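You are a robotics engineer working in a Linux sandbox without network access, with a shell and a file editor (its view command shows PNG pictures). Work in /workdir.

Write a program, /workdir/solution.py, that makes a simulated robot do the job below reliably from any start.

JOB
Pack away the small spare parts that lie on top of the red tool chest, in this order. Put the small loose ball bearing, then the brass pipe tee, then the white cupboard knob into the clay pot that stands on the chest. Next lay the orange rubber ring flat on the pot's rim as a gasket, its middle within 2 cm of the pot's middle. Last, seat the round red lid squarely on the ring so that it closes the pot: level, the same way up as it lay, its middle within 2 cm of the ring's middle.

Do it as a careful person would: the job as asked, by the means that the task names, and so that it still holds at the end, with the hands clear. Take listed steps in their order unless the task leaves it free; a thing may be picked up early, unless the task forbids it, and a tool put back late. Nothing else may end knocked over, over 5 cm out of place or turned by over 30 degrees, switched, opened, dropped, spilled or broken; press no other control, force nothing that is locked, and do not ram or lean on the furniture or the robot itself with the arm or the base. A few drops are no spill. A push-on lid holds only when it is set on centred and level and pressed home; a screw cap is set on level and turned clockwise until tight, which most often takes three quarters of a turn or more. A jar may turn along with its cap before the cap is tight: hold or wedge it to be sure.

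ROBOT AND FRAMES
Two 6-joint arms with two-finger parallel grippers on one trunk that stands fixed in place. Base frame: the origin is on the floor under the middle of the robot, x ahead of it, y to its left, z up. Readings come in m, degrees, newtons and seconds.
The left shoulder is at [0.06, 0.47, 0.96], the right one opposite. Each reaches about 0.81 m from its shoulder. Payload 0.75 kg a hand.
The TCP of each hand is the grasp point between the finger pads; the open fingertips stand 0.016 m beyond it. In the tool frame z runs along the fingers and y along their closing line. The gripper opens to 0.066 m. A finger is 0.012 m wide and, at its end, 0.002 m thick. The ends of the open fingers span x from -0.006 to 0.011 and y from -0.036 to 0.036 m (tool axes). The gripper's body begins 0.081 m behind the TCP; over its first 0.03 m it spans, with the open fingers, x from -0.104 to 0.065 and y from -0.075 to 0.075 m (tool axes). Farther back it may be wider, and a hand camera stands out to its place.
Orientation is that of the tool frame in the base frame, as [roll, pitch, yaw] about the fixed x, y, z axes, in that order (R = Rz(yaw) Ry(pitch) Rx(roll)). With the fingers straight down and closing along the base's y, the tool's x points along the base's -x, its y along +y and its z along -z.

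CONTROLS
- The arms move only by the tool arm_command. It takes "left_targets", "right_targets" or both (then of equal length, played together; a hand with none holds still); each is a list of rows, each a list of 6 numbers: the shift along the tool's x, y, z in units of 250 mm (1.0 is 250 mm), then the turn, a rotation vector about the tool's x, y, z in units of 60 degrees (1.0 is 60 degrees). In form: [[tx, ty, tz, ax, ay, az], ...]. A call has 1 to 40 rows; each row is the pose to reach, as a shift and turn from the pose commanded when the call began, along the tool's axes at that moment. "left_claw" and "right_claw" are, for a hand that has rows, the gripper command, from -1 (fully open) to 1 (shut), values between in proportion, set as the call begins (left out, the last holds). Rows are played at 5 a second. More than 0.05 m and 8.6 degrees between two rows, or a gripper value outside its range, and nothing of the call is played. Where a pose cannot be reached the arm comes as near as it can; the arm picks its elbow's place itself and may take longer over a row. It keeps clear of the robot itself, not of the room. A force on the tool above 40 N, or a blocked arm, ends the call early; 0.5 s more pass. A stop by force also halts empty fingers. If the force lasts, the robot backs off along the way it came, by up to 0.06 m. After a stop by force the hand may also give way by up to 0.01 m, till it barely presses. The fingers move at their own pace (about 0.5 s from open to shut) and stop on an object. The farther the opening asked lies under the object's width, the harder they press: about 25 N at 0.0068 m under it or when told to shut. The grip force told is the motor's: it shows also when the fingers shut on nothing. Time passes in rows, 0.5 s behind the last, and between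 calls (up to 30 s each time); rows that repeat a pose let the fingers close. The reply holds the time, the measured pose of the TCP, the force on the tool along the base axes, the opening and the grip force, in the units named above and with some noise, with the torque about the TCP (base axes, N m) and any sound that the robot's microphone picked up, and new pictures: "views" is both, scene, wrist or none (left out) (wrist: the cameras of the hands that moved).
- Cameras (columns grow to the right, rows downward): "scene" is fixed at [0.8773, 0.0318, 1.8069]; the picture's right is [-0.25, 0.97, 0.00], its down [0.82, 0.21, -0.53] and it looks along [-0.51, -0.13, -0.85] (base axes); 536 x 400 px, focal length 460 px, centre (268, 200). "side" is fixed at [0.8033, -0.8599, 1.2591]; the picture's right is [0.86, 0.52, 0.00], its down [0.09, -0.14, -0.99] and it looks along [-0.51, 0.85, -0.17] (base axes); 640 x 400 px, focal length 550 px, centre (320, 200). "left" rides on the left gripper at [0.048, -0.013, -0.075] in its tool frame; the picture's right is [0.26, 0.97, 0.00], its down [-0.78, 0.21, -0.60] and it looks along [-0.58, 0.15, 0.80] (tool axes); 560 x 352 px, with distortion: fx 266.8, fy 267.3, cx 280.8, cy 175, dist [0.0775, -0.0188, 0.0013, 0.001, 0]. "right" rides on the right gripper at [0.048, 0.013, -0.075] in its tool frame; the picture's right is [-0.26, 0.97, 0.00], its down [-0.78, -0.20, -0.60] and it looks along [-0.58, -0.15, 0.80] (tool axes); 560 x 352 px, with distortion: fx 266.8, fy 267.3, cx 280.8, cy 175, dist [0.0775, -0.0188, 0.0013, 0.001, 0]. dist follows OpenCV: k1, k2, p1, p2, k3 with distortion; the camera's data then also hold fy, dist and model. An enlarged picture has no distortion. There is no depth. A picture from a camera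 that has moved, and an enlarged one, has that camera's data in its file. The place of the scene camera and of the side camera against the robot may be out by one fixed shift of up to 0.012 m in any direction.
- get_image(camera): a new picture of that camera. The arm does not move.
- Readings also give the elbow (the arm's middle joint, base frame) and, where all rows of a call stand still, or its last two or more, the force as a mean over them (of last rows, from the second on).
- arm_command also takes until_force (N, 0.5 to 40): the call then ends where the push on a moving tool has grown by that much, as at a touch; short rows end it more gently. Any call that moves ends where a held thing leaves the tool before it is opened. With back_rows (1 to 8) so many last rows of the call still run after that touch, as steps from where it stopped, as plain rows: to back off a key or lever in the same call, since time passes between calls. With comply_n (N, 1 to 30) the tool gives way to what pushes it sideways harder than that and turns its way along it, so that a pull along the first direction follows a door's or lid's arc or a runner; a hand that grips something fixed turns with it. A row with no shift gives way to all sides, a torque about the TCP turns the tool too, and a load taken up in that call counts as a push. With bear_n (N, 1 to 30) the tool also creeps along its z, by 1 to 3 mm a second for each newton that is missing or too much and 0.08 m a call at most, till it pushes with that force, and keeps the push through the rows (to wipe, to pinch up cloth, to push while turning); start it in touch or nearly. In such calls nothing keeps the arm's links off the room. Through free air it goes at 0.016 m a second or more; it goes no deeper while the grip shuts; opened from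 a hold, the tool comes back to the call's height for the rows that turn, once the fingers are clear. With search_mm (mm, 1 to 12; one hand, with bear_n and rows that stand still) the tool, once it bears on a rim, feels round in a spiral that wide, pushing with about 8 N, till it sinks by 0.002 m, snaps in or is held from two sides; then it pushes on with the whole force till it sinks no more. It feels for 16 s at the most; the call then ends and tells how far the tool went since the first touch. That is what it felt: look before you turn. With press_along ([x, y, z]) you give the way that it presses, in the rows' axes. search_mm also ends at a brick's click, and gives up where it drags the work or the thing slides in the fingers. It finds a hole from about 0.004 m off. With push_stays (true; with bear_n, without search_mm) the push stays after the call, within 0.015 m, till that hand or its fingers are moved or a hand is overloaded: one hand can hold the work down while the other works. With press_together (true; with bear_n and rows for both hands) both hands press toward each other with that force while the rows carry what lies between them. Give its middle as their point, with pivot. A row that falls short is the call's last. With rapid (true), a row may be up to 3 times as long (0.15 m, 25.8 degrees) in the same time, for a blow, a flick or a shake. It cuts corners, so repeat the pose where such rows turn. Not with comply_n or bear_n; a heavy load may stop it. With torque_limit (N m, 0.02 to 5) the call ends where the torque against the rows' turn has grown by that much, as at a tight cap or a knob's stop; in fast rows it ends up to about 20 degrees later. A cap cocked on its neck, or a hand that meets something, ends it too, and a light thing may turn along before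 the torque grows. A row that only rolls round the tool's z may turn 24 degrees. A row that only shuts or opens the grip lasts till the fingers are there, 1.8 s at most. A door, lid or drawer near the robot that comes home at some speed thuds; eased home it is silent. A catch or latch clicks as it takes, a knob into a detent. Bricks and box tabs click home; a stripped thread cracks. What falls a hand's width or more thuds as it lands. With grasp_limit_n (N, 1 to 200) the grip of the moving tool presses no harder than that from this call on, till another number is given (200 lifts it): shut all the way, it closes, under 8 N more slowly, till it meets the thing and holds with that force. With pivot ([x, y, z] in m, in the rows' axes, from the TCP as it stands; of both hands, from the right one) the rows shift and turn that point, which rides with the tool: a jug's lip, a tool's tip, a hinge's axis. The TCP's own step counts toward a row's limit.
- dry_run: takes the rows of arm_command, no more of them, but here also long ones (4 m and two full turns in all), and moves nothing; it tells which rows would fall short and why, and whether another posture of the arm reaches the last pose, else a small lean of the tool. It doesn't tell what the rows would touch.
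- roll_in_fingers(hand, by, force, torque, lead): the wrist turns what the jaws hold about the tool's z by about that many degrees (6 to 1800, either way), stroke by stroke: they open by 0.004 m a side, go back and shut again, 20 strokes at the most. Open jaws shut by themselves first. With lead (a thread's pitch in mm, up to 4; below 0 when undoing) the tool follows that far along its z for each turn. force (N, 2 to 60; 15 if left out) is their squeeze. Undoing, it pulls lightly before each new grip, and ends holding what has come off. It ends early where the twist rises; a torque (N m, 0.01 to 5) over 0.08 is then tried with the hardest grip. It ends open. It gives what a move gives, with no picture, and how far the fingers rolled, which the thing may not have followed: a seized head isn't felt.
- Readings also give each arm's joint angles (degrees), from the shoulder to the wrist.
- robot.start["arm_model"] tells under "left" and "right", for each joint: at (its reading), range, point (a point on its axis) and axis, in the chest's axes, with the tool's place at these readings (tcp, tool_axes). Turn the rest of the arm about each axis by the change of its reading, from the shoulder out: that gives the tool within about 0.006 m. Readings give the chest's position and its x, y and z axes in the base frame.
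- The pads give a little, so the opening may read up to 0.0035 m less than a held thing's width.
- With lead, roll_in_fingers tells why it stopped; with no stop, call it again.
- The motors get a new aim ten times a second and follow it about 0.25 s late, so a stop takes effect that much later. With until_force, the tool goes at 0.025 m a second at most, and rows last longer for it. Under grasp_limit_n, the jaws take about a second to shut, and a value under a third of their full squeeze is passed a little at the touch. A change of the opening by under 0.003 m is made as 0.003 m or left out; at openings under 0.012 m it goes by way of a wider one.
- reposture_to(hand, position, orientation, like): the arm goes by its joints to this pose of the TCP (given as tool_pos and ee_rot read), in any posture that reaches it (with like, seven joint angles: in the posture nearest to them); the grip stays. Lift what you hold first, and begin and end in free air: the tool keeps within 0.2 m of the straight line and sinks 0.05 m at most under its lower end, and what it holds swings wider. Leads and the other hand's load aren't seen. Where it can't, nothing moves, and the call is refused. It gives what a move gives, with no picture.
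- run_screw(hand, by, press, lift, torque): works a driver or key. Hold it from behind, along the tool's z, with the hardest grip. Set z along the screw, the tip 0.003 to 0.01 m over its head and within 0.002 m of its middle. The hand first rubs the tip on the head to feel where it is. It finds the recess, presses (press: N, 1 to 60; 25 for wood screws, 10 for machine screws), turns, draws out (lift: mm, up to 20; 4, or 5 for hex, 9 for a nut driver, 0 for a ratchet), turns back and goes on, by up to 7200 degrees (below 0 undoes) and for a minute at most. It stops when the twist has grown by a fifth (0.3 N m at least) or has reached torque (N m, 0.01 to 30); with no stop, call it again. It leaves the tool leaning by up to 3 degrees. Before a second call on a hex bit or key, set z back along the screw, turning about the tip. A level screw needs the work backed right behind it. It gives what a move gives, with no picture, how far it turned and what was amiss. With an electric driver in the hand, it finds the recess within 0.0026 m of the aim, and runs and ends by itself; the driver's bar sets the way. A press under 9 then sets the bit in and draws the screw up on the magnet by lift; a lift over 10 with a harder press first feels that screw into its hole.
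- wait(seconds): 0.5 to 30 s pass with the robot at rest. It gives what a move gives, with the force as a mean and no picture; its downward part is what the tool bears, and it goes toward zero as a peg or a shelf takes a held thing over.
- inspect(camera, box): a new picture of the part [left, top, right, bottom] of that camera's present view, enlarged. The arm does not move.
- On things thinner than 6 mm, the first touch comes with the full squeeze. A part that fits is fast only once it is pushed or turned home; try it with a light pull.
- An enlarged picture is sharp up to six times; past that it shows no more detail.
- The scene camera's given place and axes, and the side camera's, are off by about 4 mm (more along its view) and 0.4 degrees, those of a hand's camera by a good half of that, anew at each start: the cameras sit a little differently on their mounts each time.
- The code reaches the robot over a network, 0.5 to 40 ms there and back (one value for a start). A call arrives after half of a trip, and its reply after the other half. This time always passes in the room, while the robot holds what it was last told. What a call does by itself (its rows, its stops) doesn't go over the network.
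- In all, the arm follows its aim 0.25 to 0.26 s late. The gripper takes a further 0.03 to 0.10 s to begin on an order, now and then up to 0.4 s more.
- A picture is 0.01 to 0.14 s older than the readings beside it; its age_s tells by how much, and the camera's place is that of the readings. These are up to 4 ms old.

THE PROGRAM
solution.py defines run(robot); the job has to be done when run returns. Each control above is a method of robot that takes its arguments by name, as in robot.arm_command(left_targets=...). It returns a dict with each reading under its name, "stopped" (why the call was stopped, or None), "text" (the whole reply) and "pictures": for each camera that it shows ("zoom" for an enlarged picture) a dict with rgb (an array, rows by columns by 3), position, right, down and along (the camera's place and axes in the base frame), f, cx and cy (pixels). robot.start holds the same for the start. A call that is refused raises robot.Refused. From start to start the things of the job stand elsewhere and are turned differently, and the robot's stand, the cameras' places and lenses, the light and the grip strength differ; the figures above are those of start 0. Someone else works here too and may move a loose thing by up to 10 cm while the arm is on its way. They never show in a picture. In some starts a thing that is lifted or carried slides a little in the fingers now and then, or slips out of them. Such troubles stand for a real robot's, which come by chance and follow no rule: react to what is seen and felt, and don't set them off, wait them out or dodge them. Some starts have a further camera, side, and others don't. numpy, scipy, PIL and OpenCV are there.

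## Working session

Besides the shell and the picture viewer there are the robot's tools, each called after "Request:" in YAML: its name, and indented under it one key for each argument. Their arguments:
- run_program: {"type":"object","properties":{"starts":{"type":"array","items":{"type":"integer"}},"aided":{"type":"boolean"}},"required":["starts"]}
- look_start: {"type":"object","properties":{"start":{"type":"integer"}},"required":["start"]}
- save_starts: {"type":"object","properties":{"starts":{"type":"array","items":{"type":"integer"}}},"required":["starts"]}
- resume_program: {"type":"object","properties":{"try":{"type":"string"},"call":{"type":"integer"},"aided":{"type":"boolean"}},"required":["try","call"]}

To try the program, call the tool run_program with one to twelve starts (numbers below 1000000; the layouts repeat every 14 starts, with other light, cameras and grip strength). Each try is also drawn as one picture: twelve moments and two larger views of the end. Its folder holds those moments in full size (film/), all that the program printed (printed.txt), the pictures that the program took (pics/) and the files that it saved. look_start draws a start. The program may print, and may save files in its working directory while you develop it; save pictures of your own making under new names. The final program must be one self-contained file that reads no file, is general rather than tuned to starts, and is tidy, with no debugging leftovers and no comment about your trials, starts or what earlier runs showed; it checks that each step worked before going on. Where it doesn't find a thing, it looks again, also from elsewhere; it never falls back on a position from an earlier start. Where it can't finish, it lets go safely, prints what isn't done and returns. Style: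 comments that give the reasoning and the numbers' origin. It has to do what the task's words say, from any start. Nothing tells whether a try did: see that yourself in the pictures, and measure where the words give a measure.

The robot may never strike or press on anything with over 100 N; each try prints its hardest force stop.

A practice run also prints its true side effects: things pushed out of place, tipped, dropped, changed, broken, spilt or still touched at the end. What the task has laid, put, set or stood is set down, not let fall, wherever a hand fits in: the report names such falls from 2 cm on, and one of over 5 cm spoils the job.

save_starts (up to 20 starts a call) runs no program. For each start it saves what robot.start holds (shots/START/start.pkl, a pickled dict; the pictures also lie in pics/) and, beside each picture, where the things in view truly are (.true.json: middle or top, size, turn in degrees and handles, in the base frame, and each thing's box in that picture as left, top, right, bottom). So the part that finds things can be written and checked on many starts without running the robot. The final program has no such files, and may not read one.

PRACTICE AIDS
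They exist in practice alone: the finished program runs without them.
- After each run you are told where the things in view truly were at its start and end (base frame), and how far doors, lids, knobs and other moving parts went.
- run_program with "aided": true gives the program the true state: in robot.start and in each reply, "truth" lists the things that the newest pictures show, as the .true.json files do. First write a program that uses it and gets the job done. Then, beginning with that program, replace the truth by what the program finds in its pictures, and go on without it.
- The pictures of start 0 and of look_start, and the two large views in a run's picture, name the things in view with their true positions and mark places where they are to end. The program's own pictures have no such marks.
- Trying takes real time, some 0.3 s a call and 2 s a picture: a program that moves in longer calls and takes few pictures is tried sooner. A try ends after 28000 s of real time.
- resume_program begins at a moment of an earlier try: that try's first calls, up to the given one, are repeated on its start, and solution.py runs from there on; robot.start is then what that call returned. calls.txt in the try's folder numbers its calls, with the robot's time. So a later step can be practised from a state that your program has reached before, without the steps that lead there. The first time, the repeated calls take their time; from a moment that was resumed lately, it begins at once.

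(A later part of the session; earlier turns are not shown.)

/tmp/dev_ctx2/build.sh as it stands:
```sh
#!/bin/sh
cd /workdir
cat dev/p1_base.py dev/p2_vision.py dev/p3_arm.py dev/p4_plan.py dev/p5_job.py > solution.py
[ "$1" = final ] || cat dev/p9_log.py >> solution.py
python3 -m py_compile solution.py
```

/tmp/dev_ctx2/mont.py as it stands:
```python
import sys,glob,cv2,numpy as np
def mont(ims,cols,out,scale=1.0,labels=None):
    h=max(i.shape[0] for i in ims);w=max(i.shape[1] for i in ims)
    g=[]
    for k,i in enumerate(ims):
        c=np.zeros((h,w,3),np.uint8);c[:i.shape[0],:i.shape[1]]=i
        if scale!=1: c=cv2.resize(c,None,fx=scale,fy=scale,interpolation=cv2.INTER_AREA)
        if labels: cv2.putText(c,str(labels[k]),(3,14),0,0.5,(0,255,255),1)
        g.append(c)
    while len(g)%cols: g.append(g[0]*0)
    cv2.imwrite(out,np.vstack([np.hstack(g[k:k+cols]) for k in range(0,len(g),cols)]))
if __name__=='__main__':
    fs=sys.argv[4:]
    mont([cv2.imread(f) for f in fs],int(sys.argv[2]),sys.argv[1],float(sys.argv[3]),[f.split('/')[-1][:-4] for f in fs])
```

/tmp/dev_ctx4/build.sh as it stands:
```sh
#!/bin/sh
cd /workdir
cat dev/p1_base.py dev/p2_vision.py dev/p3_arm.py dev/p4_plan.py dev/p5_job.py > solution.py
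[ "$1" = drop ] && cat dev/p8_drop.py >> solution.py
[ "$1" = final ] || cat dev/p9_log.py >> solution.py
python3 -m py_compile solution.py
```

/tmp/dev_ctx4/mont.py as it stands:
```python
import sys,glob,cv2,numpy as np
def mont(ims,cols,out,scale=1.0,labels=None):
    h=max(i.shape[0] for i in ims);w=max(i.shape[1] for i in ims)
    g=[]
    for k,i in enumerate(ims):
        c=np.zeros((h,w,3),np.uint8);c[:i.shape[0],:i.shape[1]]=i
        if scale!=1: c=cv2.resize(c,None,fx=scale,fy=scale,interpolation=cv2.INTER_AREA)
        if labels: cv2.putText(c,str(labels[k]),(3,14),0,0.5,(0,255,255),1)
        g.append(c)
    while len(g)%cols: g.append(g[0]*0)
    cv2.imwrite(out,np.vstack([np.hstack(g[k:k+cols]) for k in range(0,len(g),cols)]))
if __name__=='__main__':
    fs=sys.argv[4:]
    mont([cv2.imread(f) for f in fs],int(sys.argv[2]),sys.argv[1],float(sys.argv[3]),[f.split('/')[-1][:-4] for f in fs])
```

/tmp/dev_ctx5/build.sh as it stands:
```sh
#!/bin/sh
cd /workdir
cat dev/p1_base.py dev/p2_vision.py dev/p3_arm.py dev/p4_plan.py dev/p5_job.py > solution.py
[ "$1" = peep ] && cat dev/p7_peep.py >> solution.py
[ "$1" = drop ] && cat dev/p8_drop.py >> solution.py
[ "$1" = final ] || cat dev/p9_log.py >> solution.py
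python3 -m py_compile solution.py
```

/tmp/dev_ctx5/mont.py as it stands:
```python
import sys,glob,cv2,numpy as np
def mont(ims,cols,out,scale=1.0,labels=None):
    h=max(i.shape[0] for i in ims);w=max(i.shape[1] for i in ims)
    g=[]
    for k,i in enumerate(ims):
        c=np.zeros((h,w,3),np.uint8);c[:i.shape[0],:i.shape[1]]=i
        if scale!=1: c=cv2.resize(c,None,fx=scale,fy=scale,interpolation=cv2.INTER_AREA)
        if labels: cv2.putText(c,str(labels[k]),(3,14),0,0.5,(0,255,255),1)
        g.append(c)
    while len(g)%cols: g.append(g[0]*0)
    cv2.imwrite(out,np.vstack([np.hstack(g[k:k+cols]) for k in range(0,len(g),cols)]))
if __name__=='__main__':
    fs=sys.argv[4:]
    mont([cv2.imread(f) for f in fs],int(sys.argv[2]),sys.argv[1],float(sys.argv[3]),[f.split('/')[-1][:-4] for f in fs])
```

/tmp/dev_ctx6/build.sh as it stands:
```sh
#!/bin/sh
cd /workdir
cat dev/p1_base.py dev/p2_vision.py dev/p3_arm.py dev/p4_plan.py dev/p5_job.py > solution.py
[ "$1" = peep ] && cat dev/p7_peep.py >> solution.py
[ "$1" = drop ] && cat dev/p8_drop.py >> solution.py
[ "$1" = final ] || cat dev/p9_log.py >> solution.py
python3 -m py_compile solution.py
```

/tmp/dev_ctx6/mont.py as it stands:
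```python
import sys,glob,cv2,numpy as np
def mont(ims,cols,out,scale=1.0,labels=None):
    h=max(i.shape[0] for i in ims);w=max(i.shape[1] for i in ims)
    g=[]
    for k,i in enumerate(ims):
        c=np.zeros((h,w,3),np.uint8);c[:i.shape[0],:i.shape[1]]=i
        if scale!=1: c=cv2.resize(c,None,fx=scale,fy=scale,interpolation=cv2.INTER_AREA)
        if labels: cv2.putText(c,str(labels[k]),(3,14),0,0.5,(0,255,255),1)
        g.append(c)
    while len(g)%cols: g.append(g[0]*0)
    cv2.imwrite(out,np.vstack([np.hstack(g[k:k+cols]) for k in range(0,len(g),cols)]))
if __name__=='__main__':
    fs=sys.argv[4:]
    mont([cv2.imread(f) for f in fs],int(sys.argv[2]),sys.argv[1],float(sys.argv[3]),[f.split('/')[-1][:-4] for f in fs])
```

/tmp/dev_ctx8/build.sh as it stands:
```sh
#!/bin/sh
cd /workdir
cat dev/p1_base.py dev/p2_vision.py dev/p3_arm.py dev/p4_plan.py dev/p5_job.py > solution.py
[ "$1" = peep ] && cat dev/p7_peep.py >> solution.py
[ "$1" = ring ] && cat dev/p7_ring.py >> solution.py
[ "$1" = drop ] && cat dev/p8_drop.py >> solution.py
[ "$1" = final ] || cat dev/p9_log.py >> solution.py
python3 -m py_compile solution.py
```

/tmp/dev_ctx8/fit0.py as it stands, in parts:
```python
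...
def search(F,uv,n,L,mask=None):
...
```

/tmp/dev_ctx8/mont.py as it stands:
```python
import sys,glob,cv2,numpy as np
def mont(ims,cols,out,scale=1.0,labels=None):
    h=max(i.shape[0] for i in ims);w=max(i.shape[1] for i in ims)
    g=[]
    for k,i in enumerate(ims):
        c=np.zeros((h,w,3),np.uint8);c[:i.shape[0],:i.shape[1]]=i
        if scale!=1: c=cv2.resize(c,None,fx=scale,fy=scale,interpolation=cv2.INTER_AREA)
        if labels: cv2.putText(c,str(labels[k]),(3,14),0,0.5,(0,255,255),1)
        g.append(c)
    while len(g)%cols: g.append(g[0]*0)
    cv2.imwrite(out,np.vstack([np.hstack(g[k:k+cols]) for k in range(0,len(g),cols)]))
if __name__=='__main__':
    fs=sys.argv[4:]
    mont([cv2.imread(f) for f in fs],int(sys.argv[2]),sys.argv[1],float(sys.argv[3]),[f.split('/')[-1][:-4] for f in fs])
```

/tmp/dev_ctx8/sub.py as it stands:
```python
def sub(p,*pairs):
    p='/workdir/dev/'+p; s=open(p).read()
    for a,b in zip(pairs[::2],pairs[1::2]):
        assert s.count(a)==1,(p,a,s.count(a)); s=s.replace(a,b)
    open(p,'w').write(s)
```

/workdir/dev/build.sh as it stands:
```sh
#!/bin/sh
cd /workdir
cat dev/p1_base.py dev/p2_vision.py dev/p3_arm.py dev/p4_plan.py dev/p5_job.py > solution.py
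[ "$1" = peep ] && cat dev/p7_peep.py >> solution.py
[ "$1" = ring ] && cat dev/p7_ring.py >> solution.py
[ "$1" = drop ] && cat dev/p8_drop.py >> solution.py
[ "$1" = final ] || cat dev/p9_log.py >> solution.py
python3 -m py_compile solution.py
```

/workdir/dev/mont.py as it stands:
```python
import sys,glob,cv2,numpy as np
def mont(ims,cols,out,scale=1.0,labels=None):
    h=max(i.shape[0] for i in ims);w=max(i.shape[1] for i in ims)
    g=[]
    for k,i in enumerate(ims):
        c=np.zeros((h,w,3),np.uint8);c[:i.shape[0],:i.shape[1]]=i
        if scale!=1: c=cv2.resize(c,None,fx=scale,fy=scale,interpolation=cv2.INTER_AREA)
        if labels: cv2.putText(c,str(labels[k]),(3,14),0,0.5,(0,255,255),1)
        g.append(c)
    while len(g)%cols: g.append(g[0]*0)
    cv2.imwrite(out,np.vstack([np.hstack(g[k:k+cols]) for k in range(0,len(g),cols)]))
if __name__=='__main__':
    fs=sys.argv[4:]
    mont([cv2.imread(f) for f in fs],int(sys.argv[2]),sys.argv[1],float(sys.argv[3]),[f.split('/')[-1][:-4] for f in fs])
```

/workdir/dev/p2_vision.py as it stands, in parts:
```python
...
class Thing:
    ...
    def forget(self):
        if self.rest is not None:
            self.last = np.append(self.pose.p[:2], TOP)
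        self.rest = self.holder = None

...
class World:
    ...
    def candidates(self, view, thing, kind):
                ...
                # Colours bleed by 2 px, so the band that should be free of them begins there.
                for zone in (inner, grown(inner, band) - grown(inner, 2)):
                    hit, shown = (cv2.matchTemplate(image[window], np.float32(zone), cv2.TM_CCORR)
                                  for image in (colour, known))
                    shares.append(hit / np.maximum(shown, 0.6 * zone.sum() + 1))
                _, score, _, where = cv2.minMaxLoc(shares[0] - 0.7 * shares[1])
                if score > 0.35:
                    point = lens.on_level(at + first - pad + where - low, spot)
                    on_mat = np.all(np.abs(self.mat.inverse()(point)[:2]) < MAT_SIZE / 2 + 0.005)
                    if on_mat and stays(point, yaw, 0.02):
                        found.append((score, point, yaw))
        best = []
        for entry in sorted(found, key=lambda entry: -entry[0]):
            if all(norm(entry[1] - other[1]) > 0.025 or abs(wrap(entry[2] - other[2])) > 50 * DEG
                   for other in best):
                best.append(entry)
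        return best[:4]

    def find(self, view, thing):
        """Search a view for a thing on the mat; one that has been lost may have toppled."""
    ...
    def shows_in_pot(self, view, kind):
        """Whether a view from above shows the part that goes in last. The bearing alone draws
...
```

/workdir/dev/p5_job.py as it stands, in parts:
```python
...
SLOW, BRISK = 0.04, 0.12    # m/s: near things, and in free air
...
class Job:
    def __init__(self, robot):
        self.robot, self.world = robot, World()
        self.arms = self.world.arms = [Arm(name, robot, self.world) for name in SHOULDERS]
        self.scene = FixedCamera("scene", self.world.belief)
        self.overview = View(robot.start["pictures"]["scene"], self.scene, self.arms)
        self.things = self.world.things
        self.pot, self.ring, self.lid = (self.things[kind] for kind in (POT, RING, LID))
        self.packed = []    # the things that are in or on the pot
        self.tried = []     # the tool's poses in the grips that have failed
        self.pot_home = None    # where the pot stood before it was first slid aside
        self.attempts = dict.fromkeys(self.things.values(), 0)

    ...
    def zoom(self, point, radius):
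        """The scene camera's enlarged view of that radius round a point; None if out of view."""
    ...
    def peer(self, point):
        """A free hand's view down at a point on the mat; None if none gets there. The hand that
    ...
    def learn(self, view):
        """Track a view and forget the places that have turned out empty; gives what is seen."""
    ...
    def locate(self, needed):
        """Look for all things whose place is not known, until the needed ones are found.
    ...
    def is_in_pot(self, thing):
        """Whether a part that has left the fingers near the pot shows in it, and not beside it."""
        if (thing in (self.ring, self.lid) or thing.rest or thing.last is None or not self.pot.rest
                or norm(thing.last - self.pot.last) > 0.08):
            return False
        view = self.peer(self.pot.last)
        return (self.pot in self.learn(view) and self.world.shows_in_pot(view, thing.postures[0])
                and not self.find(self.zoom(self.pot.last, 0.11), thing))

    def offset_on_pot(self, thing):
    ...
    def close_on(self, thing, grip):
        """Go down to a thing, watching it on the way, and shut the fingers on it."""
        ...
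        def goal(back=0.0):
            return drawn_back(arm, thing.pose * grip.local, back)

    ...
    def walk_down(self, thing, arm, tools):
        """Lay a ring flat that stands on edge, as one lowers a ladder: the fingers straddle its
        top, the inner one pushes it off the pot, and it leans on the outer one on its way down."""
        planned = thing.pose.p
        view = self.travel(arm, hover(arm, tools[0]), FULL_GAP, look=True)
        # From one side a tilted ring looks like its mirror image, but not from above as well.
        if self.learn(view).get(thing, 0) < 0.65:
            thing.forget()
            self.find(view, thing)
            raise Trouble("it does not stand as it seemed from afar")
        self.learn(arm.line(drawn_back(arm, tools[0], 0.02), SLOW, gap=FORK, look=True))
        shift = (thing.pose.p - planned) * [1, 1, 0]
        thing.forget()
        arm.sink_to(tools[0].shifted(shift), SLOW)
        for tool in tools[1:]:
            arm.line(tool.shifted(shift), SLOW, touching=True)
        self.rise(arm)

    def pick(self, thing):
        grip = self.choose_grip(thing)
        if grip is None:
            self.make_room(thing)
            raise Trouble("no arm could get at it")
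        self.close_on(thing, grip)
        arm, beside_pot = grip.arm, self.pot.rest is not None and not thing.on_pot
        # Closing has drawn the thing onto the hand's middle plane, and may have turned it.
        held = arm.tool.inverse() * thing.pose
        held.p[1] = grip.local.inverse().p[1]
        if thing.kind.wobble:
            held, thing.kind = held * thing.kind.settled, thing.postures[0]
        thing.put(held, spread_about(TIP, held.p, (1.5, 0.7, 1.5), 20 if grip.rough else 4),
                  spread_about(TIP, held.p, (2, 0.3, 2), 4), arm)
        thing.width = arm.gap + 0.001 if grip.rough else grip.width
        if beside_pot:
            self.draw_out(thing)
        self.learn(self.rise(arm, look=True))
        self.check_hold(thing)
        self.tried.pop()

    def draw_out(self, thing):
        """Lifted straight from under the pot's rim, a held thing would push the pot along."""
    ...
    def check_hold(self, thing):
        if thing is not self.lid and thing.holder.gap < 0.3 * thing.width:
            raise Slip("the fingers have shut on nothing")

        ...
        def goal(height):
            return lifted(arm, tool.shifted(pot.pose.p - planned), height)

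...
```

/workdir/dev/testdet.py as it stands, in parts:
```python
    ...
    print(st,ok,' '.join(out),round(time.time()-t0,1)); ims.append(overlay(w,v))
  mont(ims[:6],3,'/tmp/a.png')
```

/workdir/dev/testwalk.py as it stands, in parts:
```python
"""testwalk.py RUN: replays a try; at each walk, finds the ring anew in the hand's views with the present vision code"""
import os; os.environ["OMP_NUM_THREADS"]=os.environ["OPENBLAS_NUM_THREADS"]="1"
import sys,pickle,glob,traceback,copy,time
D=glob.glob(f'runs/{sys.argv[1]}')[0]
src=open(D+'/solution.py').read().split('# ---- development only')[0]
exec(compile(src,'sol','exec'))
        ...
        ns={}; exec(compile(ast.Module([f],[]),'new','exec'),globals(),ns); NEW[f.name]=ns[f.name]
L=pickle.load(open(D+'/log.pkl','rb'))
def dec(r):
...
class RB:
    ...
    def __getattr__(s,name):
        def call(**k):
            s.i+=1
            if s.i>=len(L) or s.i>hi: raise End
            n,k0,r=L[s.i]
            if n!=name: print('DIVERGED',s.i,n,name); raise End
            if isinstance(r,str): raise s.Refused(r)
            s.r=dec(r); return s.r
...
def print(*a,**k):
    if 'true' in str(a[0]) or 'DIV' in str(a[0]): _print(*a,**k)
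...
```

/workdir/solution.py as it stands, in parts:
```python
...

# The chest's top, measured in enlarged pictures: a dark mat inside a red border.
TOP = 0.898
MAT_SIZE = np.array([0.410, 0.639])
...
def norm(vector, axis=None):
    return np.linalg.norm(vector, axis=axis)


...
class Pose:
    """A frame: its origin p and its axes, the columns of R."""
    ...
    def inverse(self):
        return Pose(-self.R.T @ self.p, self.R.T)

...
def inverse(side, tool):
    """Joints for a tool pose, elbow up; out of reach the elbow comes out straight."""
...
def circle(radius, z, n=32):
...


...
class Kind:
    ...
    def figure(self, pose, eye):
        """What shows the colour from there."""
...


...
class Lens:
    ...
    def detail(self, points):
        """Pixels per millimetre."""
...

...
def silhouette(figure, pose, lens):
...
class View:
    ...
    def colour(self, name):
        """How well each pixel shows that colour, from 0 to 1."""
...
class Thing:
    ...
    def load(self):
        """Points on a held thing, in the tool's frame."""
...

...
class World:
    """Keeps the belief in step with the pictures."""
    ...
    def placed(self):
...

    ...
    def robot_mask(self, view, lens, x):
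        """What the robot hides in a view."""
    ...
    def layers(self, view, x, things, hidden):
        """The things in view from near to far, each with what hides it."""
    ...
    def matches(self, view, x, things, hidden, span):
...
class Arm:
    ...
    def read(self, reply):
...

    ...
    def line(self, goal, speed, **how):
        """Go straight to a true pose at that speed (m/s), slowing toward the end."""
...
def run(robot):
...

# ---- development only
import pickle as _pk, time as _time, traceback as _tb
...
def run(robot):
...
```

Request:
run_program:
  starts: [411,403]
  aided: true

```text
start 411: the program ran to its end; ended at 470 s after 156 calls; force stops 0; side effects: none; picture: runs/030_start411/film.png
truly, at the start (base frame, m): ball bearing middle [0.334, -0.124, 0.903], turned 2.0 degrees; clay pot middle [0.483, 0.048, 0.934], turned 61.0 degrees; pipe tee middle [0.446, -0.069, 0.907], turned -36.0 degrees; cupboard knob middle [0.384, 0.046, 0.91], turned -116.0 degrees; rubber jar ring middle [0.502, 0.192, 0.899], turned -123.0 degrees; spare jar lid middle [0.383, 0.193, 0.903], turned 50.0 degrees; bearing block middle [0.355, -0.22, 0.935], turned -98.0 degrees; tool chest spanners drawer middle [0.453, 0.02, 0.817], slid to 0.0 (shut 0.0, open 0.304)
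truly, at the end (base frame, m): ball bearing middle [0.487, 0.045, 0.909], turned 25.0 degrees; clay pot middle [0.483, 0.048, 0.934], turned 61.0 degrees; pipe tee middle [0.486, 0.048, 0.923], turned -47.0 degrees; cupboard knob middle [0.384, 0.046, 0.91], turned -116.0 degrees; rubber jar ring middle [0.502, 0.192, 0.899], turned -123.0 degrees; spare jar lid middle [0.383, 0.193, 0.903], turned 50.0 degrees
truly, parts that move: tool chest spanners drawer slides from 0 (shut) to 304 (open) mm: 0 at the start, 0 to 0 on the way, 0 at the end; tool chest sockets drawer slides from 0 (shut) to 304 (open) mm: 0 at the start, 0 to 0 on the way, 0 at the end; tool chest drivers drawer slides from 0 (shut) to 304 (open) mm: 0 at the start, 0 to 0 on the way, 0 at the end; tool chest pliers drawer slides from 0 (shut) to 304 (open) mm: 0 at the start, 0 to 0 on the way, 0 at the end; tool chest clamps drawer slides from 0 (shut) to 304 (open) mm: 0 at the start, 0 to 0 on the way, 0 at the end
pipe tee: it is not seen where it was
pipe tee: it is not seen where it was
pipe tee: it is not seen where it was
pipe tee: the fingers missed it
Stopping: the pipe tee could not be put in its place.
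Not in place: pipe tee, cupboard knob, rubber ring, red lid
calls 157 real 874 cpu 149

start 403: the program ran to its end; ended at 225 s after 113 calls; force stops 0; side effects: none; picture: runs/030_start403/film.png
truly, at the start (base frame, m): ball bearing middle [0.334, 0.008, 0.903], turned -5.0 degrees; clay pot middle [0.433, 0.047, 0.934], turned -92.0 degrees; pipe tee middle [0.464, -0.069, 0.907], turned 37.0 degrees; cupboard knob middle [0.37, -0.059, 0.91], turned 93.0 degrees; rubber jar ring middle [0.601, 0.089, 0.899], turned 76.0 degrees; spare jar lid middle [0.387, 0.255, 0.903], turned 14.0 degrees; bearing block middle [0.448, -0.22, 0.935], turned -98.0 degrees; tool chest spanners drawer middle [0.453, 0.02, 0.817], slid to 0.0 (shut 0.0, open 0.304)
truly, at the end (base frame, m): ball bearing middle [0.436, 0.043, 0.909], turned 16.0 degrees; clay pot middle [0.433, 0.047, 0.934], turned -92.0 degrees; pipe tee middle [0.435, 0.052, 0.923], turned 53.0 degrees; cupboard knob middle [0.437, 0.047, 0.944], turned 88.0 degrees; rubber jar ring middle [0.434, 0.045, 0.971], turned 65.0 degrees; spare jar lid middle [0.435, 0.045, 0.978], turned 24.0 degrees
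truly, parts that move: tool chest spanners drawer slides from 0 (shut) to 304 (open) mm: 0 at the start, 0 to 0 on the way, 0 at the end; tool chest sockets drawer slides from 0 (shut) to 304 (open) mm: 0 at the start, 0 to 0 on the way, 0 at the end; tool chest drivers drawer slides from 0 (shut) to 304 (open) mm: 0 at the start, 0 to 0 on the way, 0 at the end
The three parts are in the pot, and ring and lid close it.
calls 114 real 426 cpu 14
```

```bash
cd /workdir && cp /tmp/solution_v029.py solution.py && cat > dev/finds.py <<'E'
"""finds.py RUN [last]: replays a try; lists every successful find with its measures against the truth; overlays to /tmp/a.png"""
import os; os.environ["OMP_NUM_THREADS"]=os.environ["OPENBLAS_NUM_THREADS"]="1"
import sys,pickle,glob,traceback
sys.path.insert(0,'dev')
from mont import mont
D=glob.glob(f'runs/{sys.argv[1]}')[0]
exec(compile(open(D+'/solution.py').read().split('# ---- development only')[0],'sol','exec'))
NAMES={'clay pot':'clay pot','bearing block':'bearing block','rubber ring':'rubber jar ring','red lid':'spare jar lid','cupboard knob':'cupboard knob','pipe tee':'pipe tee','ball bearing':'ball bearing'}
L=pickle.load(open(D+'/log.pkl','rb')); hi=int(sys.argv[2]) if len(sys.argv)>2 else 9999
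def dec(r):
    r=dict(r); r['pictures']={n:dict(p,rgb=cv2.imdecode(p['rgb'],1)) for n,p in r['pictures'].items()}; return r
class End(BaseException): pass
class RB:
    class Refused(Exception): pass
    def __init__(s): s.start=dec(L[0][2]); s.i=0
    def __getattr__(s,name):
        def call(**k):
            s.i+=1
            if s.i>=len(L) or s.i>hi: raise End
            n,k0,r=L[s.i]
            if n!=name: print('DIVERGED',s.i,n,name); raise End
            if isinstance(r,str): raise s.Refused(r)
            return dec(r)
        return call
rb=RB(); ims=[]; labs=[]; CASES=[]
def measures(w,v,t):
    x=w.belief.mean; lens=w.lens(v); hid=w.robot_mask(v,lens,x)
    m=[m for m in w.matches(v,x,w.placed(),hid,3) if m.thing is t]
    col=0
    for th,pose,_,lens,over in w.layers(v,x,w.placed(),hid):
        if th is t:
            area=silhouette(t.kind.figure(pose,lens.pose.p),pose,lens)&~over
            col=v.colour(t.kind.colour)[area>0].mean() if area.sum() else 0
    return m[0] if m else None,col
_try=World.try_places
def try_places(w,v,t,places):
    ok=_try(w,v,t,places)
    if ok:
        T={}
        for _,_,r in L[:rb.i+1]:
            if isinstance(r,dict): T.update({a['name']:a for a in r.get('truth',[])})
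        a=T.get(NAMES[t.kind.name]); err=norm((t.pose.p-a['centre'])[:2])*1e3 if a else -1
        m,col=measures(w,v,t)
        edge=-(np.abs(w.mat.inverse()(t.pose.p)[:2])-MAT_SIZE/2).max()*1e3
        print(f"{D[5:]} {rb.i} {v.source.name} {t.kind.name} posture {t.postures.index(t.kind)} err {err:.0f} edge {edge:.0f} det {w.lens(v).detail(t.pose.p):.2f}",m and f"q {m.quality:.2f} vis {m.visible:.2f} hits {m.hits} col {col:.2f}",flush=True)
        if err>35 and m:
            im=v.picture['rgb'][...,::-1].copy()
            for u,d,f,s in zip(m.pixels,m.offsets,m.found,m.sigma): cv2.circle(im,tuple(np.int32(u*16)),16,(0,200,0) if f and abs(d)<.8*s else (255,0,255),-1,cv2.LINE_AA,4)
            ims.append(im); labs.append(rb.i)
    return ok
World.try_places=try_places
try: run(rb)
except End: pass
except Exception: traceback.print_exc(limit=-3)
if ims: mont(ims[:12],3,'/tmp/a.png',1.0,labs)
E
timeout 570 python3 dev/finds.py 030_start411
```

```text
030_start411 4 scene clay pot posture 0 err 12 edge 183 det 0.65 q 0.95 vis 1.00 hits 58 col 0.99
030_start411 4 scene rubber ring posture 0 err 12 edge 146 det 0.59 q 1.00 vis 1.00 hits 73 col 1.00
030_start411 4 scene bearing block posture 0 err 12 edge 55 det 0.76 q 1.00 vis 0.56 hits 35 col 0.79
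030_start411 4 scene red lid posture 0 err 11 edge 84 det 0.57 q 1.00 vis 1.00 hits 28 col 1.00
030_start411 5 scene pipe tee posture 0 err 11 edge 147 det 1.96 q 1.00 vis 1.00 hits 63 col 0.88
030_start411 5 scene cupboard knob posture 0 err 10 edge 86 det 1.76 q 1.00 vis 1.00 hits 40 col 0.98
030_start411 14 scene ball bearing posture 0 err 10 edge 36 det 1.87 q 0.96 vis 1.00 hits 47 col 0.82
030_start411 74 scene pipe tee posture 1 err 211 edge -9 det 1.65 q 1.00 vis 0.29 hits 13 col 1.00
pipe tee: it is not seen where it was
030_start411 130 scene pipe tee posture 1 err 208 edge -6 det 1.58 q 0.87 vis 0.36 hits 13 col 0.67
pipe tee: it is not seen where it was
030_start411 137 scene pipe tee posture 1 err 208 edge -6 det 1.58 q 0.87 vis 0.36 hits 13 col 0.70
pipe tee: it is not seen where it was
030_start411 145 scene pipe tee posture 1 err 208 edge -6 det 1.58 q 0.87 vis 0.36 hits 13 col 0.72
pipe tee: the fingers missed it
DIVERGED 156 arm_command get_image
```

View /tmp/a.png

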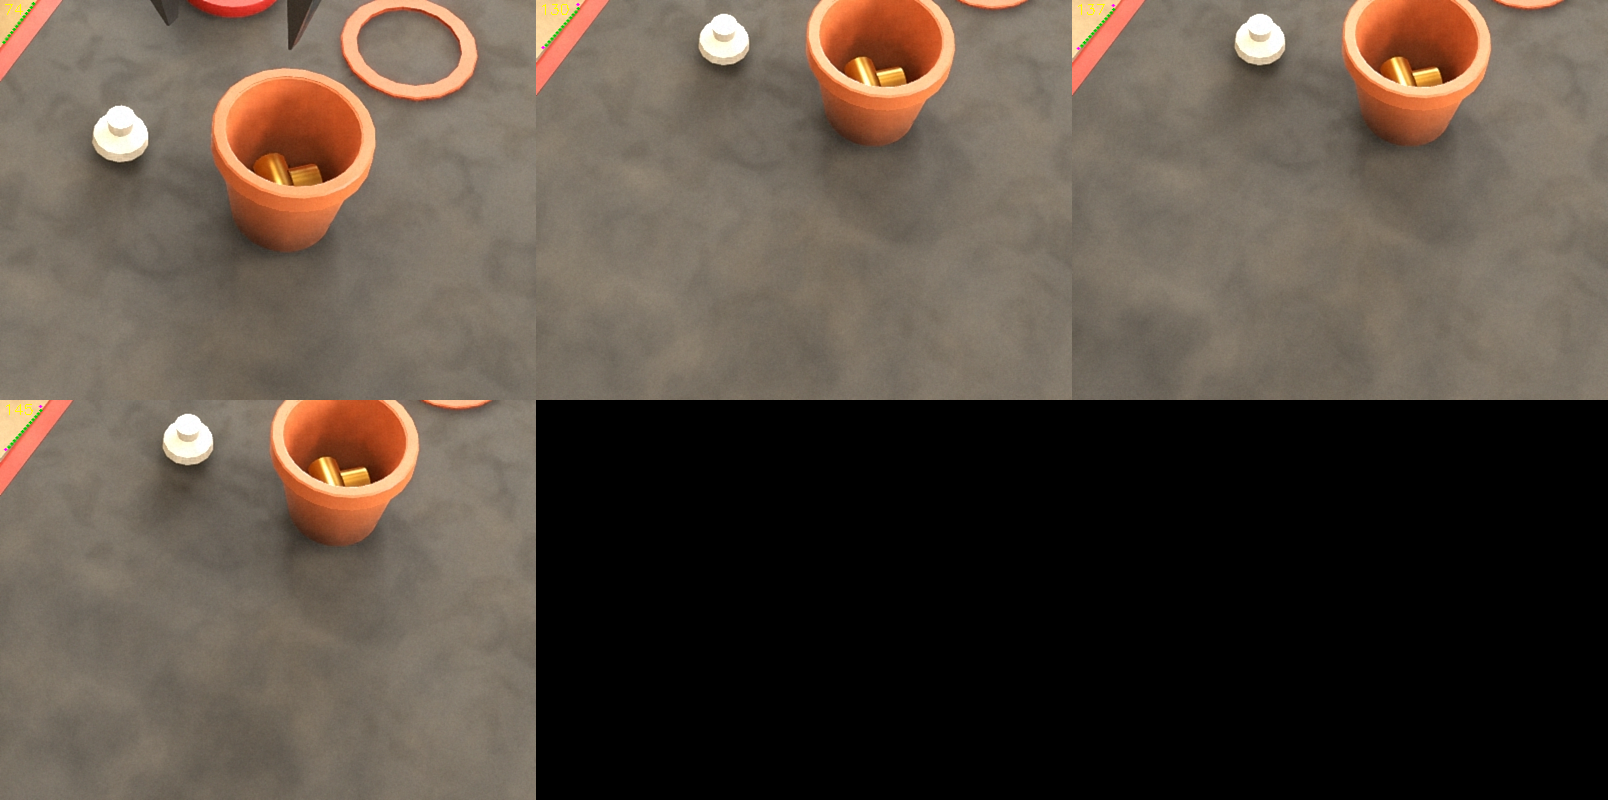

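```bash
cd /workdir && ls runs/*/log.pkl | awk -F/ '{print $2}' | tr '\n' ' '; grep -l "def try_places" runs/*/solution.py | wc -l; for r in $(ls runs/*/log.pkl | awk -F/ '{print $2}' | grep -E '^0(1[3-9]|2[78]|30)' ); do grep -q "def try_places" runs/$r/solution.py && echo $r; done > /tmp/list.txt; wc -l /tmp/list.txt; (cat /tmp/list.txt | xargs -P2 -I{} sh -c 'timeout 200 python3 dev/finds.py {} 2>&1 | grep posture' > /tmp/finds.txt) ; wc -l /tmp/finds.txt
```

```text
002_start0 003_start0 003_start10 003_start3 004_start1 004_start4 004_start7 005_start20 005_start21 005_start22 005_start23 005_start24 005_start25 006_start0 007_start0 007_start7 008_start1 008_start2 008_start3 008_start6 008_start7 008_start8 009_start1 009_start10 009_start11 009_start12 009_start13 009_start2 009_start4 009_start5 009_start6 009_start8 010_start28 010_start30 010_start31 010_start32 010_start33 010_start34 010_start35 011_start36 011_start37 011_start38 011_start39 011_start41 011_start42 011_start43 012_start44 012_start45 012_start46 012_start47 012_start48 012_start49 012_start50 012_start51 012_start52 012_start53 012_start54 012_start55 013_start56 013_start57 013_start58 013_start59 013_start60 013_start61 013_start62 013_start63 013_start64 013_start65 014_start100 014_start101 014_start102 014_start103 014_start104 014_start105 014_start106 014_start107 014_start108 014_start109 014_start110 014_start111 015_start66 015_start67 015_start68 015_start69 015_start70 015_start71 016_start72 016_start74 016_start75 016_start76 016_start77 017_start73 017_start75 017_start77 017_start78 017_start79 018_start72 018_start73 018_start79 018_start80 018_start81 018_start82 019_start107 019_start112 019_start113 019_start114 019_start115 019_start116 019_start117 019_start118 019_start119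 019_start120 019_start121 019_start122 022_start300 022_start301 022_start302 022_start303 022_start304 022_start305 022_start306 022_start307 023_start308 023_start309 023_start310 023_start311 023_start312 023_start313 024_start218 024_start223 025_start314 025_start315 025_start316 025_start317 025_start318 025_start321 026_start319 026_start320 027_start320 027_start321 027_start322 027_start323 028_start320 028_start321 028_start324 028_start325 030_start403 030_start411 169
66 /tmp/list.txt
Still running in the background as job /tmp/bash_jobs.1000/57952267b689 (pid 4311).
```

```bash
cd /workdir; cat /tmp/bash_jobs.1000/57952267b689/rc 2>&1; wc -l /tmp/finds.txt; cat > /tmp/fs.py <<'E'
import re
rows=[]
for l in open('/tmp/finds.txt'):
    m=re.search(r'posture (\d+) err (-?\d+) edge (-?\d+) det ([\d.]+) q ([\d.]+) vis ([\d.]+) hits (\d+)',l)
    if m: rows.append((l.strip(),*map(float,m.groups())))
print(len(rows), len({r[0].split()[0] for r in rows}))
print('--- true finds with little in view'); [print(r[0]) for r in rows if r[2]<=35 and r[6]<.6]
print('--- false or without truth'); [print(r[0]) for r in rows if r[2]>35]
E
python3 /tmp/fs.py | cut -c1-130
```

```text
cat: /tmp/bash_jobs.1000/57952267b689/rc: No such file or directory
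467 /tmp/finds.txt
467 43
--- true finds with little in view
013_start57 7 scene ball bearing posture 0 err 8 edge 16 det 1.65 q 1.00 vis 0.58 hits 25 col 0.83
013_start60 5 scene cupboard knob posture 0 err 8 edge 83 det 1.66 q 1.00 vis 0.32 hits 12 col 0.99
013_start60 6 scene ball bearing posture 0 err 8 edge 19 det 1.67 q 0.91 vis 0.26 hits 10 col 0.90
013_start62 4 scene bearing block posture 0 err 12 edge 79 det 0.76 q 1.00 vis 0.54 hits 35 col 0.85
013_start61 4 scene bearing block posture 0 err 5 edge 54 det 0.76 q 1.00 vis 0.52 hits 32 col 0.79
014_start100 5 scene ball bearing posture 0 err 3 edge 141 det 1.63 q 1.00 vis 0.28 hits 12 col 0.84
014_start100 5 scene pipe tee posture 0 err 3 edge 177 det 1.63 q 1.00 vis 0.42 hits 20 col 0.88
014_start100 5 scene cupboard knob posture 0 err 3 edge 159 det 1.70 q 1.00 vis 0.46 hits 18 col 0.98
014_start100 109 left red lid posture 0 err 5 edge 112 det 2.39 q 0.97 vis 0.50 hits 39 col 1.00
014_start102 5 scene cupboard knob posture 0 err 4 edge 85 det 1.64 q 1.00 vis 0.41 hits 15 col 0.97
014_start104 4 scene bearing block posture 0 err 12 edge 78 det 0.79 q 0.97 vis 0.57 hits 38 col 0.80
014_start104 5 scene cupboard knob posture 0 err 12 edge 117 det 1.83 q 0.96 vis 0.58 hits 24 col 0.98
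013_start63 17 scene rubber ring posture 3 err 4 edge 170 det 0.46 q 0.94 vis 0.54 hits 29 col 1.00
014_start106 5 scene cupboard knob posture 0 err 2 edge 35 det 1.52 q 1.00 vis 0.51 hits 18 col 0.97
014_start106 112 right red lid posture 0 err 2 edge 89 det 1.32 q 1.00 vis 0.47 hits 28 col 0.99
014_start108 4 scene bearing block posture 0 err 3 edge 80 det 0.72 q 1.00 vis 0.44 hits 24 col 0.83
015_start68 5 scene pipe tee posture 0 err 7 edge 189 det 2.00 q 0.93 vis 0.48 hits 28 col 0.82
015_start66 5 scene ball bearing posture 0 err 1 edge 22 det 1.71 q 1.00 vis 0.41 hits 18 col 0.82
015_start70 5 scene cupboard knob posture 0 err 13 edge 16 det 1.66 q 1.00 vis 0.50 hits 19 col 0.98
016_start74 5 scene pipe tee posture 0 err 13 edge 172 det 1.73 q 1.00 vis 0.56 hits 29 col 0.89
016_start72 5 scene pipe tee posture 0 err 9 edge 176 det 1.70 q 1.00 vis 0.40 hits 20 col 0.92
016_start72 5 scene cupboard knob posture 0 err 8 edge 159 det 1.74 q 1.00 vis 0.46 hits 19 col 0.99
016_start76 5 scene pipe tee posture 0 err 9 edge 177 det 1.76 q 1.00 vis 0.59 hits 32 col 0.92
016_start75 8 scene ball bearing posture 0 err 7 edge 35 det 1.62 q 1.00 vis 0.51 hits 21 col 0.87
016_start75 28 scene ball bearing posture 1 err 16 edge 187 det 1.76 q 1.00 vis 0.25 hits 10 col 0.91
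016_start75 37 scene ball bearing posture 1 err 16 edge 186 det 1.76 q 1.00 vis 0.25 hits 10 col 0.92
016_start75 46 scene ball bearing posture 1 err 16 edge 186 det 1.76 q 1.00 vis 0.25 hits 10 col 0.90
016_start75 48 left ball bearing posture 1 err 12 edge 180 det 1.26 q 0.75 vis 0.22 hits 6 col 0.98
016_start75 64 scene ball bearing posture 1 err 16 edge 186 det 1.76 q 1.00 vis 0.25 hits 10 col 0.94
016_start75 87 scene ball bearing posture 1 err 12 edge 187 det 1.63 q 0.95 vis 0.55 hits 21 col 0.89
016_start77 5 scene cupboard knob posture 0 err 2 edge 87 det 1.72 q 1.00 vis 0.46 hits 18 col 0.98
016_start77 24 right ball bearing posture 0 err 2 edge 200 det 1.18 q 1.00 vis 0.21 hits 8 col 0.92
016_start77 94 scene pipe tee posture 0 err 7 edge 61 det 2.04 q 0.94 vis 0.28 hits 17 col 0.90
017_start75 8 scene ball bearing posture 0 err 7 edge 35 det 1.62 q 1.00 vis 0.51 hits 21 col 0.87
017_start73 7 scene ball bearing posture 0 err 19 edge 58 det 1.73 q 1.00 vis 0.55 hits 24 col 0.87
017_start78 5 scene cupboard knob posture 0 err 12 edge 32 det 1.61 q 1.00 vis 0.46 hits 17 col 0.99
017_start77 5 scene cupboard knob posture 0 err 2 edge 87 det 1.72 q 1.00 vis 0.49 hits 19 col 0.99
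017_start77 36 right ball bearing posture 0 err 22 edge 200 det 1.18 q 1.00 vis 0.21 hits 8 col 0.91
017_start79 112 scene pipe tee posture 0 err 7 edge 158 det 1.83 q 0.78 vis 0.55 hits 25 col 0.91
018_start72 5 scene pipe tee posture 0 err 9 edge 176 det 1.70 q 1.00 vis 0.40 hits 20 col 0.92
018_start72 5 scene cupboard knob posture 0 err 8 edge 159 det 1.74 q 1.00 vis 0.46 hits 19 col 0.99
018_start72 66 left pipe tee posture 0 err 3 edge 71 det 1.44 q 1.00 vis 0.53 hits 24 col 0.89
018_start73 7 scene ball bearing posture 0 err 20 edge 57 det 1.73 q 1.00 vis 0.55 hits 24 col 0.86
018_start81 4 scene bearing block posture 0 err 10 edge 83 det 0.70 q 1.00 vis 0.30 hits 17 col 0.93
018_start81 5 scene pipe tee posture 0 err 8 edge 166 det 1.96 q 0.97 vis 0.48 hits 30 col 0.91
018_start82 5 scene pipe tee posture 0 err 8 edge 189 det 1.99 q 1.00 vis 0.34 hits 22 col 0.91
--- false or without truth
013_start65 19 scene rubber ring posture 0 err 42 edge 179 det 0.58 q 1.00 vis 0.97 hits 72 col 1.00
013_start63 20 left rubber ring posture 2 err 215 edge 30 det 0.71 q 0.94 vis 1.00 hits 66 col 0.21
017_start78 26 scene ball bearing posture 0 err 39 edge 154 det 1.85 q 0.96 vis 1.00 hits 46 col 0.96
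017_start78 28 right ball bearing posture 0 err 38 edge 155 det 1.19 q 1.00 vis 0.72 hits 29 col 0.93
```

```bash
cd /workdir && kill -- -$(cat /tmp/bash_jobs.1000/57952267b689/pid) 2>/dev/null; python3 - <<'E'
import sys; sys.path.insert(0,'dev')
from sub import sub
sub('p2_vision.py','''                    on_mat = np.all(np.abs(self.mat.inverse()(point)[:2]) < MAT_SIZE / 2 + 0.005)
''','''                    # Near the edge a patch of floor may pass for a thing that is partly hidden.
                    bare = usable & silhouette(figure, Pose(point, pose.R), lens)
                    inset = -0.005 if bare.sum() > 0.7 * inner.sum() else 0.04
                    on_mat = np.all(np.abs(self.mat.inverse()(point)[:2]) < MAT_SIZE / 2 - inset)
''')
sub('p5_job.py','''        """Whether a part that has left the fingers near the pot shows in it, and not beside it."""
        if (thing in (self.ring, self.lid) or thing.rest or thing.last is None or not self.pot.rest
                or norm(thing.last - self.pot.last) > 0.08):
            return False
        view = self.peer(self.pot.last)
        return (self.pot in self.learn(view) and self.world.shows_in_pot(view, thing.postures[0])
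                and not self.find(self.zoom(self.pot.last, 0.11), thing))
''','''        """Whether a part that has left the fingers near the pot is in it."""
        if (thing in (self.ring, self.lid) or thing.rest or thing.last is None or not self.pot.rest
                or (thing is not self.lowered and norm(thing.last - self.pot.last) > 0.08)):
            return False
        view = self.peer(self.pot.last)
        if self.pot not in self.learn(view) or not self.world.shows_in_pot(view, thing.postures[0]):
            # It may have slid under another part. Let go below the rim, it is inside all the
            # same, unless a search of the mat finds it.
            return thing is self.lowered and bool(self.locate([thing]))
        # What shows in the pot is overruled only by two cameras that see it on the mat.
        if (self.find(self.zoom(self.pot.last, 0.11), thing)
                and thing in self.learn(self.peer(thing.last))):
            return False
        thing.forget()
        return True
''')
sub('p5_job.py','''        thing.forget()
        arm.line(goal(outside / 2), SLOW)
        # It may have slid under another part. Let go below the rim, it is inside all the same,
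        # unless a search of the mat finds it.
        if self.is_in_pot(thing) or self.locate([thing]):
            self.packed.append(thing)
        return True
''','''        thing.forget()
        self.lowered = thing
        arm.line(goal(outside / 2), SLOW)
        return True
''')
sub('p5_job.py','''        self.tried = []     # the tool's poses in the grips that have failed
''','''        self.tried = []     # the tool's poses in the grips that have failed
        self.lowered = None     # the part let go inside the pot since the last pick
''')
sub('p5_job.py','''        self.check_hold(thing)
        self.tried.pop()
''','''        self.check_hold(thing)
        self.tried.pop()
        self.lowered = None
''')
E
dev/build.sh log; grep -n "lowered" solution.py; sed -n '/def advance/,/def to_do/p' solution.py; sed -n '/def pick/,/def draw_out/p' solution.py
```

```text
1458:        self.lowered = None     # the part let go inside the pot since the last pick
1563:                or (thing is not self.lowered and norm(thing.last - self.pot.last) > 0.08)):
1569:            return thing is self.lowered and bool(self.locate([thing]))
1875:        self.lowered = None
1930:        self.lowered = thing
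    def advance(self, thing):
        """One attempt at getting a thing to its place."""
        for other in map(self.held_by, self.arms):
            if other not in (None, thing):
                self.set_aside(other)
        if self.is_in_pot(thing):
            self.packed.append(thing)
            return
        unseen = self.locate([thing, self.pot])
        if unseen and self.locate(unseen):
            raise GiveUp(f"no view shows the {unseen[0].kind.name}")
        if thing is not self.to_do()[0]:
            return
        if thing.on_pot and self.is_seated(thing):
            self.packed.append(thing)
            return
        if not thing.holder:
            # A lid that has slipped may have struck the ring on its way.
            if thing is self.lid and not thing.on_pot and not self.is_seated(self.ring):
                self.packed.remove(self.ring)
                return
            walk = self.choose_walk(thing)
            if walk:
                self.walk_down(thing, *walk)
                return
            self.pick(thing)
        leans = [self.lean_at_pot(arm) for arm in self.arms]
        if self.lean_at_pot(thing.holder) <= max(MOST_LEAN, min(leans)):
            if thing in (self.ring, self.lid):
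                bases = [self.pot, self.ring] if thing is self.lid else [self.pot]
                if self.lay_down(thing, lambda: self.seat_of(thing), bases):
                    return
            elif self.put_in_pot(thing):
                return
        self.set_aside(thing)

    def to_do(self):
    def pick(self, thing):
        grip = self.choose_grip(thing)
        if grip is None:
            self.make_room(thing)
            raise Trouble("no arm could get at it")
        self.close_on(thing, grip)
        arm, beside_pot = grip.arm, self.pot.rest is not None and not thing.on_pot
        # Closing has drawn the thing onto the hand's middle plane, and may have turned it.
        held = arm.tool.inverse() * thing.pose
        held.p[1] = grip.local.inverse().p[1]
        if thing.kind.wobble:
            held, thing.kind = held * thing.kind.settled, thing.postures[0]
        thing.put(held, spread_about(TIP, held.p, (1.5, 0.7, 1.5), 20 if grip.rough else 4),
                  spread_about(TIP, held.p, (2, 0.3, 2), 4), arm)
        thing.width = arm.gap + 0.001 if grip.rough else grip.width
        if beside_pot:
            self.draw_out(thing)
        self.learn(self.rise(arm, look=True))
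        self.check_hold(thing)
        self.tried.pop()
        self.lowered = None

    def draw_out(self, thing):
```

```bash
cd /workdir && python3 - <<'E'
import sys; sys.path.insert(0,'dev')
from sub import sub
sub('p5_job.py','''        self.tried.pop()
        self.lowered = None
''','''        self.tried.pop()
''')
sub('p5_job.py','''        self.close_on(thing, grip)
        arm, beside_pot''','''        self.close_on(thing, grip)
        self.lowered = None
        arm, beside_pot''')
E
cat dev/p8_drop.py; dev/build.sh log
```

```text
# test of the recovery: lets things fall on purpose
_follow, _DROPS = Arm.follow, {}
def _drop(arm, path, gap=None, look=False, *a, **k):
    import sys
    thing = next((t for t in arm.world.things.values() if t.holder is arm), None)
    if thing and sys._getframe(1).f_code.co_name == 'cruise' and len(path) > 4 and not _DROPS.get(thing):
        _DROPS[thing] = 1
        rng = np.random.default_rng(int(abs(arm.robot.start['left_tool_pos'][0]) * 1e4) + len(_DROPS))
        n = int(rng.integers(1, len(path) - 1))
        _follow(arm, path[:n])
        z = thing.pose.p[2] - TOP
        try: _follow(arm, path[n:n + 2], thing.width + .012)
        except Slip: pass
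        raise Slip(f'test drop from {z * 1e3:.0f}')
    return _follow(arm, path, gap, look, *a, **k)
Arm.follow = _drop
```

Request:
run_program:
  starts: [411,209]
  aided: true

```text
start 411: the program ran to its end; ended at 261 s after 141 calls; force stops 0; side effects: none; picture: runs/031_start411/film.png
truly, at the start (base frame, m): ball bearing middle [0.334, -0.124, 0.903], turned 2.0 degrees; clay pot middle [0.483, 0.048, 0.934], turned 61.0 degrees; pipe tee middle [0.446, -0.069, 0.907], turned -36.0 degrees; cupboard knob middle [0.384, 0.046, 0.91], turned -116.0 degrees; rubber jar ring middle [0.502, 0.192, 0.899], turned -123.0 degrees; spare jar lid middle [0.383, 0.193, 0.903], turned 50.0 degrees; bearing block middle [0.355, -0.22, 0.935], turned -98.0 degrees; tool chest spanners drawer middle [0.453, 0.02, 0.817], slid to 0.0 (shut 0.0, open 0.304)
truly, at the end (base frame, m): ball bearing middle [0.488, 0.045, 0.909], turned 24.0 degrees; clay pot middle [0.483, 0.048, 0.934], turned 61.0 degrees; pipe tee middle [0.483, 0.046, 0.923], turned -47.0 degrees; cupboard knob middle [0.49, 0.04, 0.944], turned -117.0 degrees; rubber jar ring middle [0.483, 0.048, 0.971], turned -131.0 degrees; spare jar lid middle [0.484, 0.048, 0.978], turned 61.0 degrees
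truly, parts that move: tool chest spanners drawer slides from 0 (shut) to 304 (open) mm: 0 at the start, 0 to 0 on the way, 0 at the end; tool chest sockets drawer slides from 0 (shut) to 304 (open) mm: 0 at the start, 0 to 0 on the way, 0 at the end; tool chest drivers drawer slides from 0 (shut) to 304 (open) mm: 0 at the start, 0 to 0 on the way, 0 at the end; tool chest pliers drawer slides from 0 (shut) to 304 (open) mm: 0 at the start, 0 to 0 on the way, 0 at the end
The three parts are in the pot, and ring and lid close it.
calls 142 real 406 cpu 20

start 209: the program ran to its end; ended at 238 s after 121 calls; force stops 0; side effects: none; picture: runs/031_start209/film.png
truly, at the start (base frame, m): ball bearing middle [0.458, -0.024, 0.903], turned 13.0 degrees; clay pot middle [0.427, 0.072, 0.934], turned 9.0 degrees; pipe tee middle [0.452, -0.082, 0.907], turned 169.0 degrees; cupboard knob middle [0.344, 0.098, 0.91], turned -123.0 degrees; rubber jar ring middle [0.484, 0.331, 0.899], turned 34.0 degrees; spare jar lid middle [0.332, 0.274, 0.903], turned -15.0 degrees; tool chest spanners drawer middle [0.453, 0.07, 0.817], slid to 0.0 (shut 0.0, open 0.304); bearing block middle [0.39, -0.139, 0.935], turned -98.0 degrees
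truly, at the end (base frame, m): ball bearing middle [0.435, 0.073, 0.909], turned -24.0 degrees; clay pot middle [0.428, 0.07, 0.934], turned 9.0 degrees; pipe tee middle [0.43, 0.069, 0.923], turned 146.0 degrees; cupboard knob middle [0.434, 0.061, 0.944], turned -126.0 degrees; rubber jar ring middle [0.428, 0.07, 0.971], turned 40.0 degrees; spare jar lid middle [0.43, 0.07, 0.978], turned 39.0 degrees
truly, parts that move: tool chest spanners drawer slides from 0 (shut) to 304 (open) mm: 0 at the start, 0 to 0 on the way, 0 at the end; tool chest sockets drawer slides from 0 (shut) to 304 (open) mm: 0 at the start, 0 to 0 on the way, 0 at the end; tool chest clamps drawer slides from 0 (shut) to 304 (open) mm: 0 at the start, 0 to 0 on the way, 0 at the end; tool chest drivers drawer slides from 0 (shut) to 304 (open) mm: 0 at the start, 0 to 0 on the way, 0 at the end
rubber ring: it has slipped out of the fingers
The three parts are in the pot, and ring and lid close it.
calls 122 real 369 cpu 20
```

```bash
cd /workdir && dev/build.sh final && cp solution.py /tmp/solution_v032.py && echo "long lines: $(awk 'length>100' solution.py | wc -l)"; grep -c -i -E "truth|pickle|_LOG|development" solution.py; tail -4 solution.py
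```

```text
long lines: 0
0
    if job.to_do():
        print("Not in place:", ", ".join(thing.kind.name for thing in job.to_do()))
    else:
        print("The three parts are in the pot, and ring and lid close it.")
```

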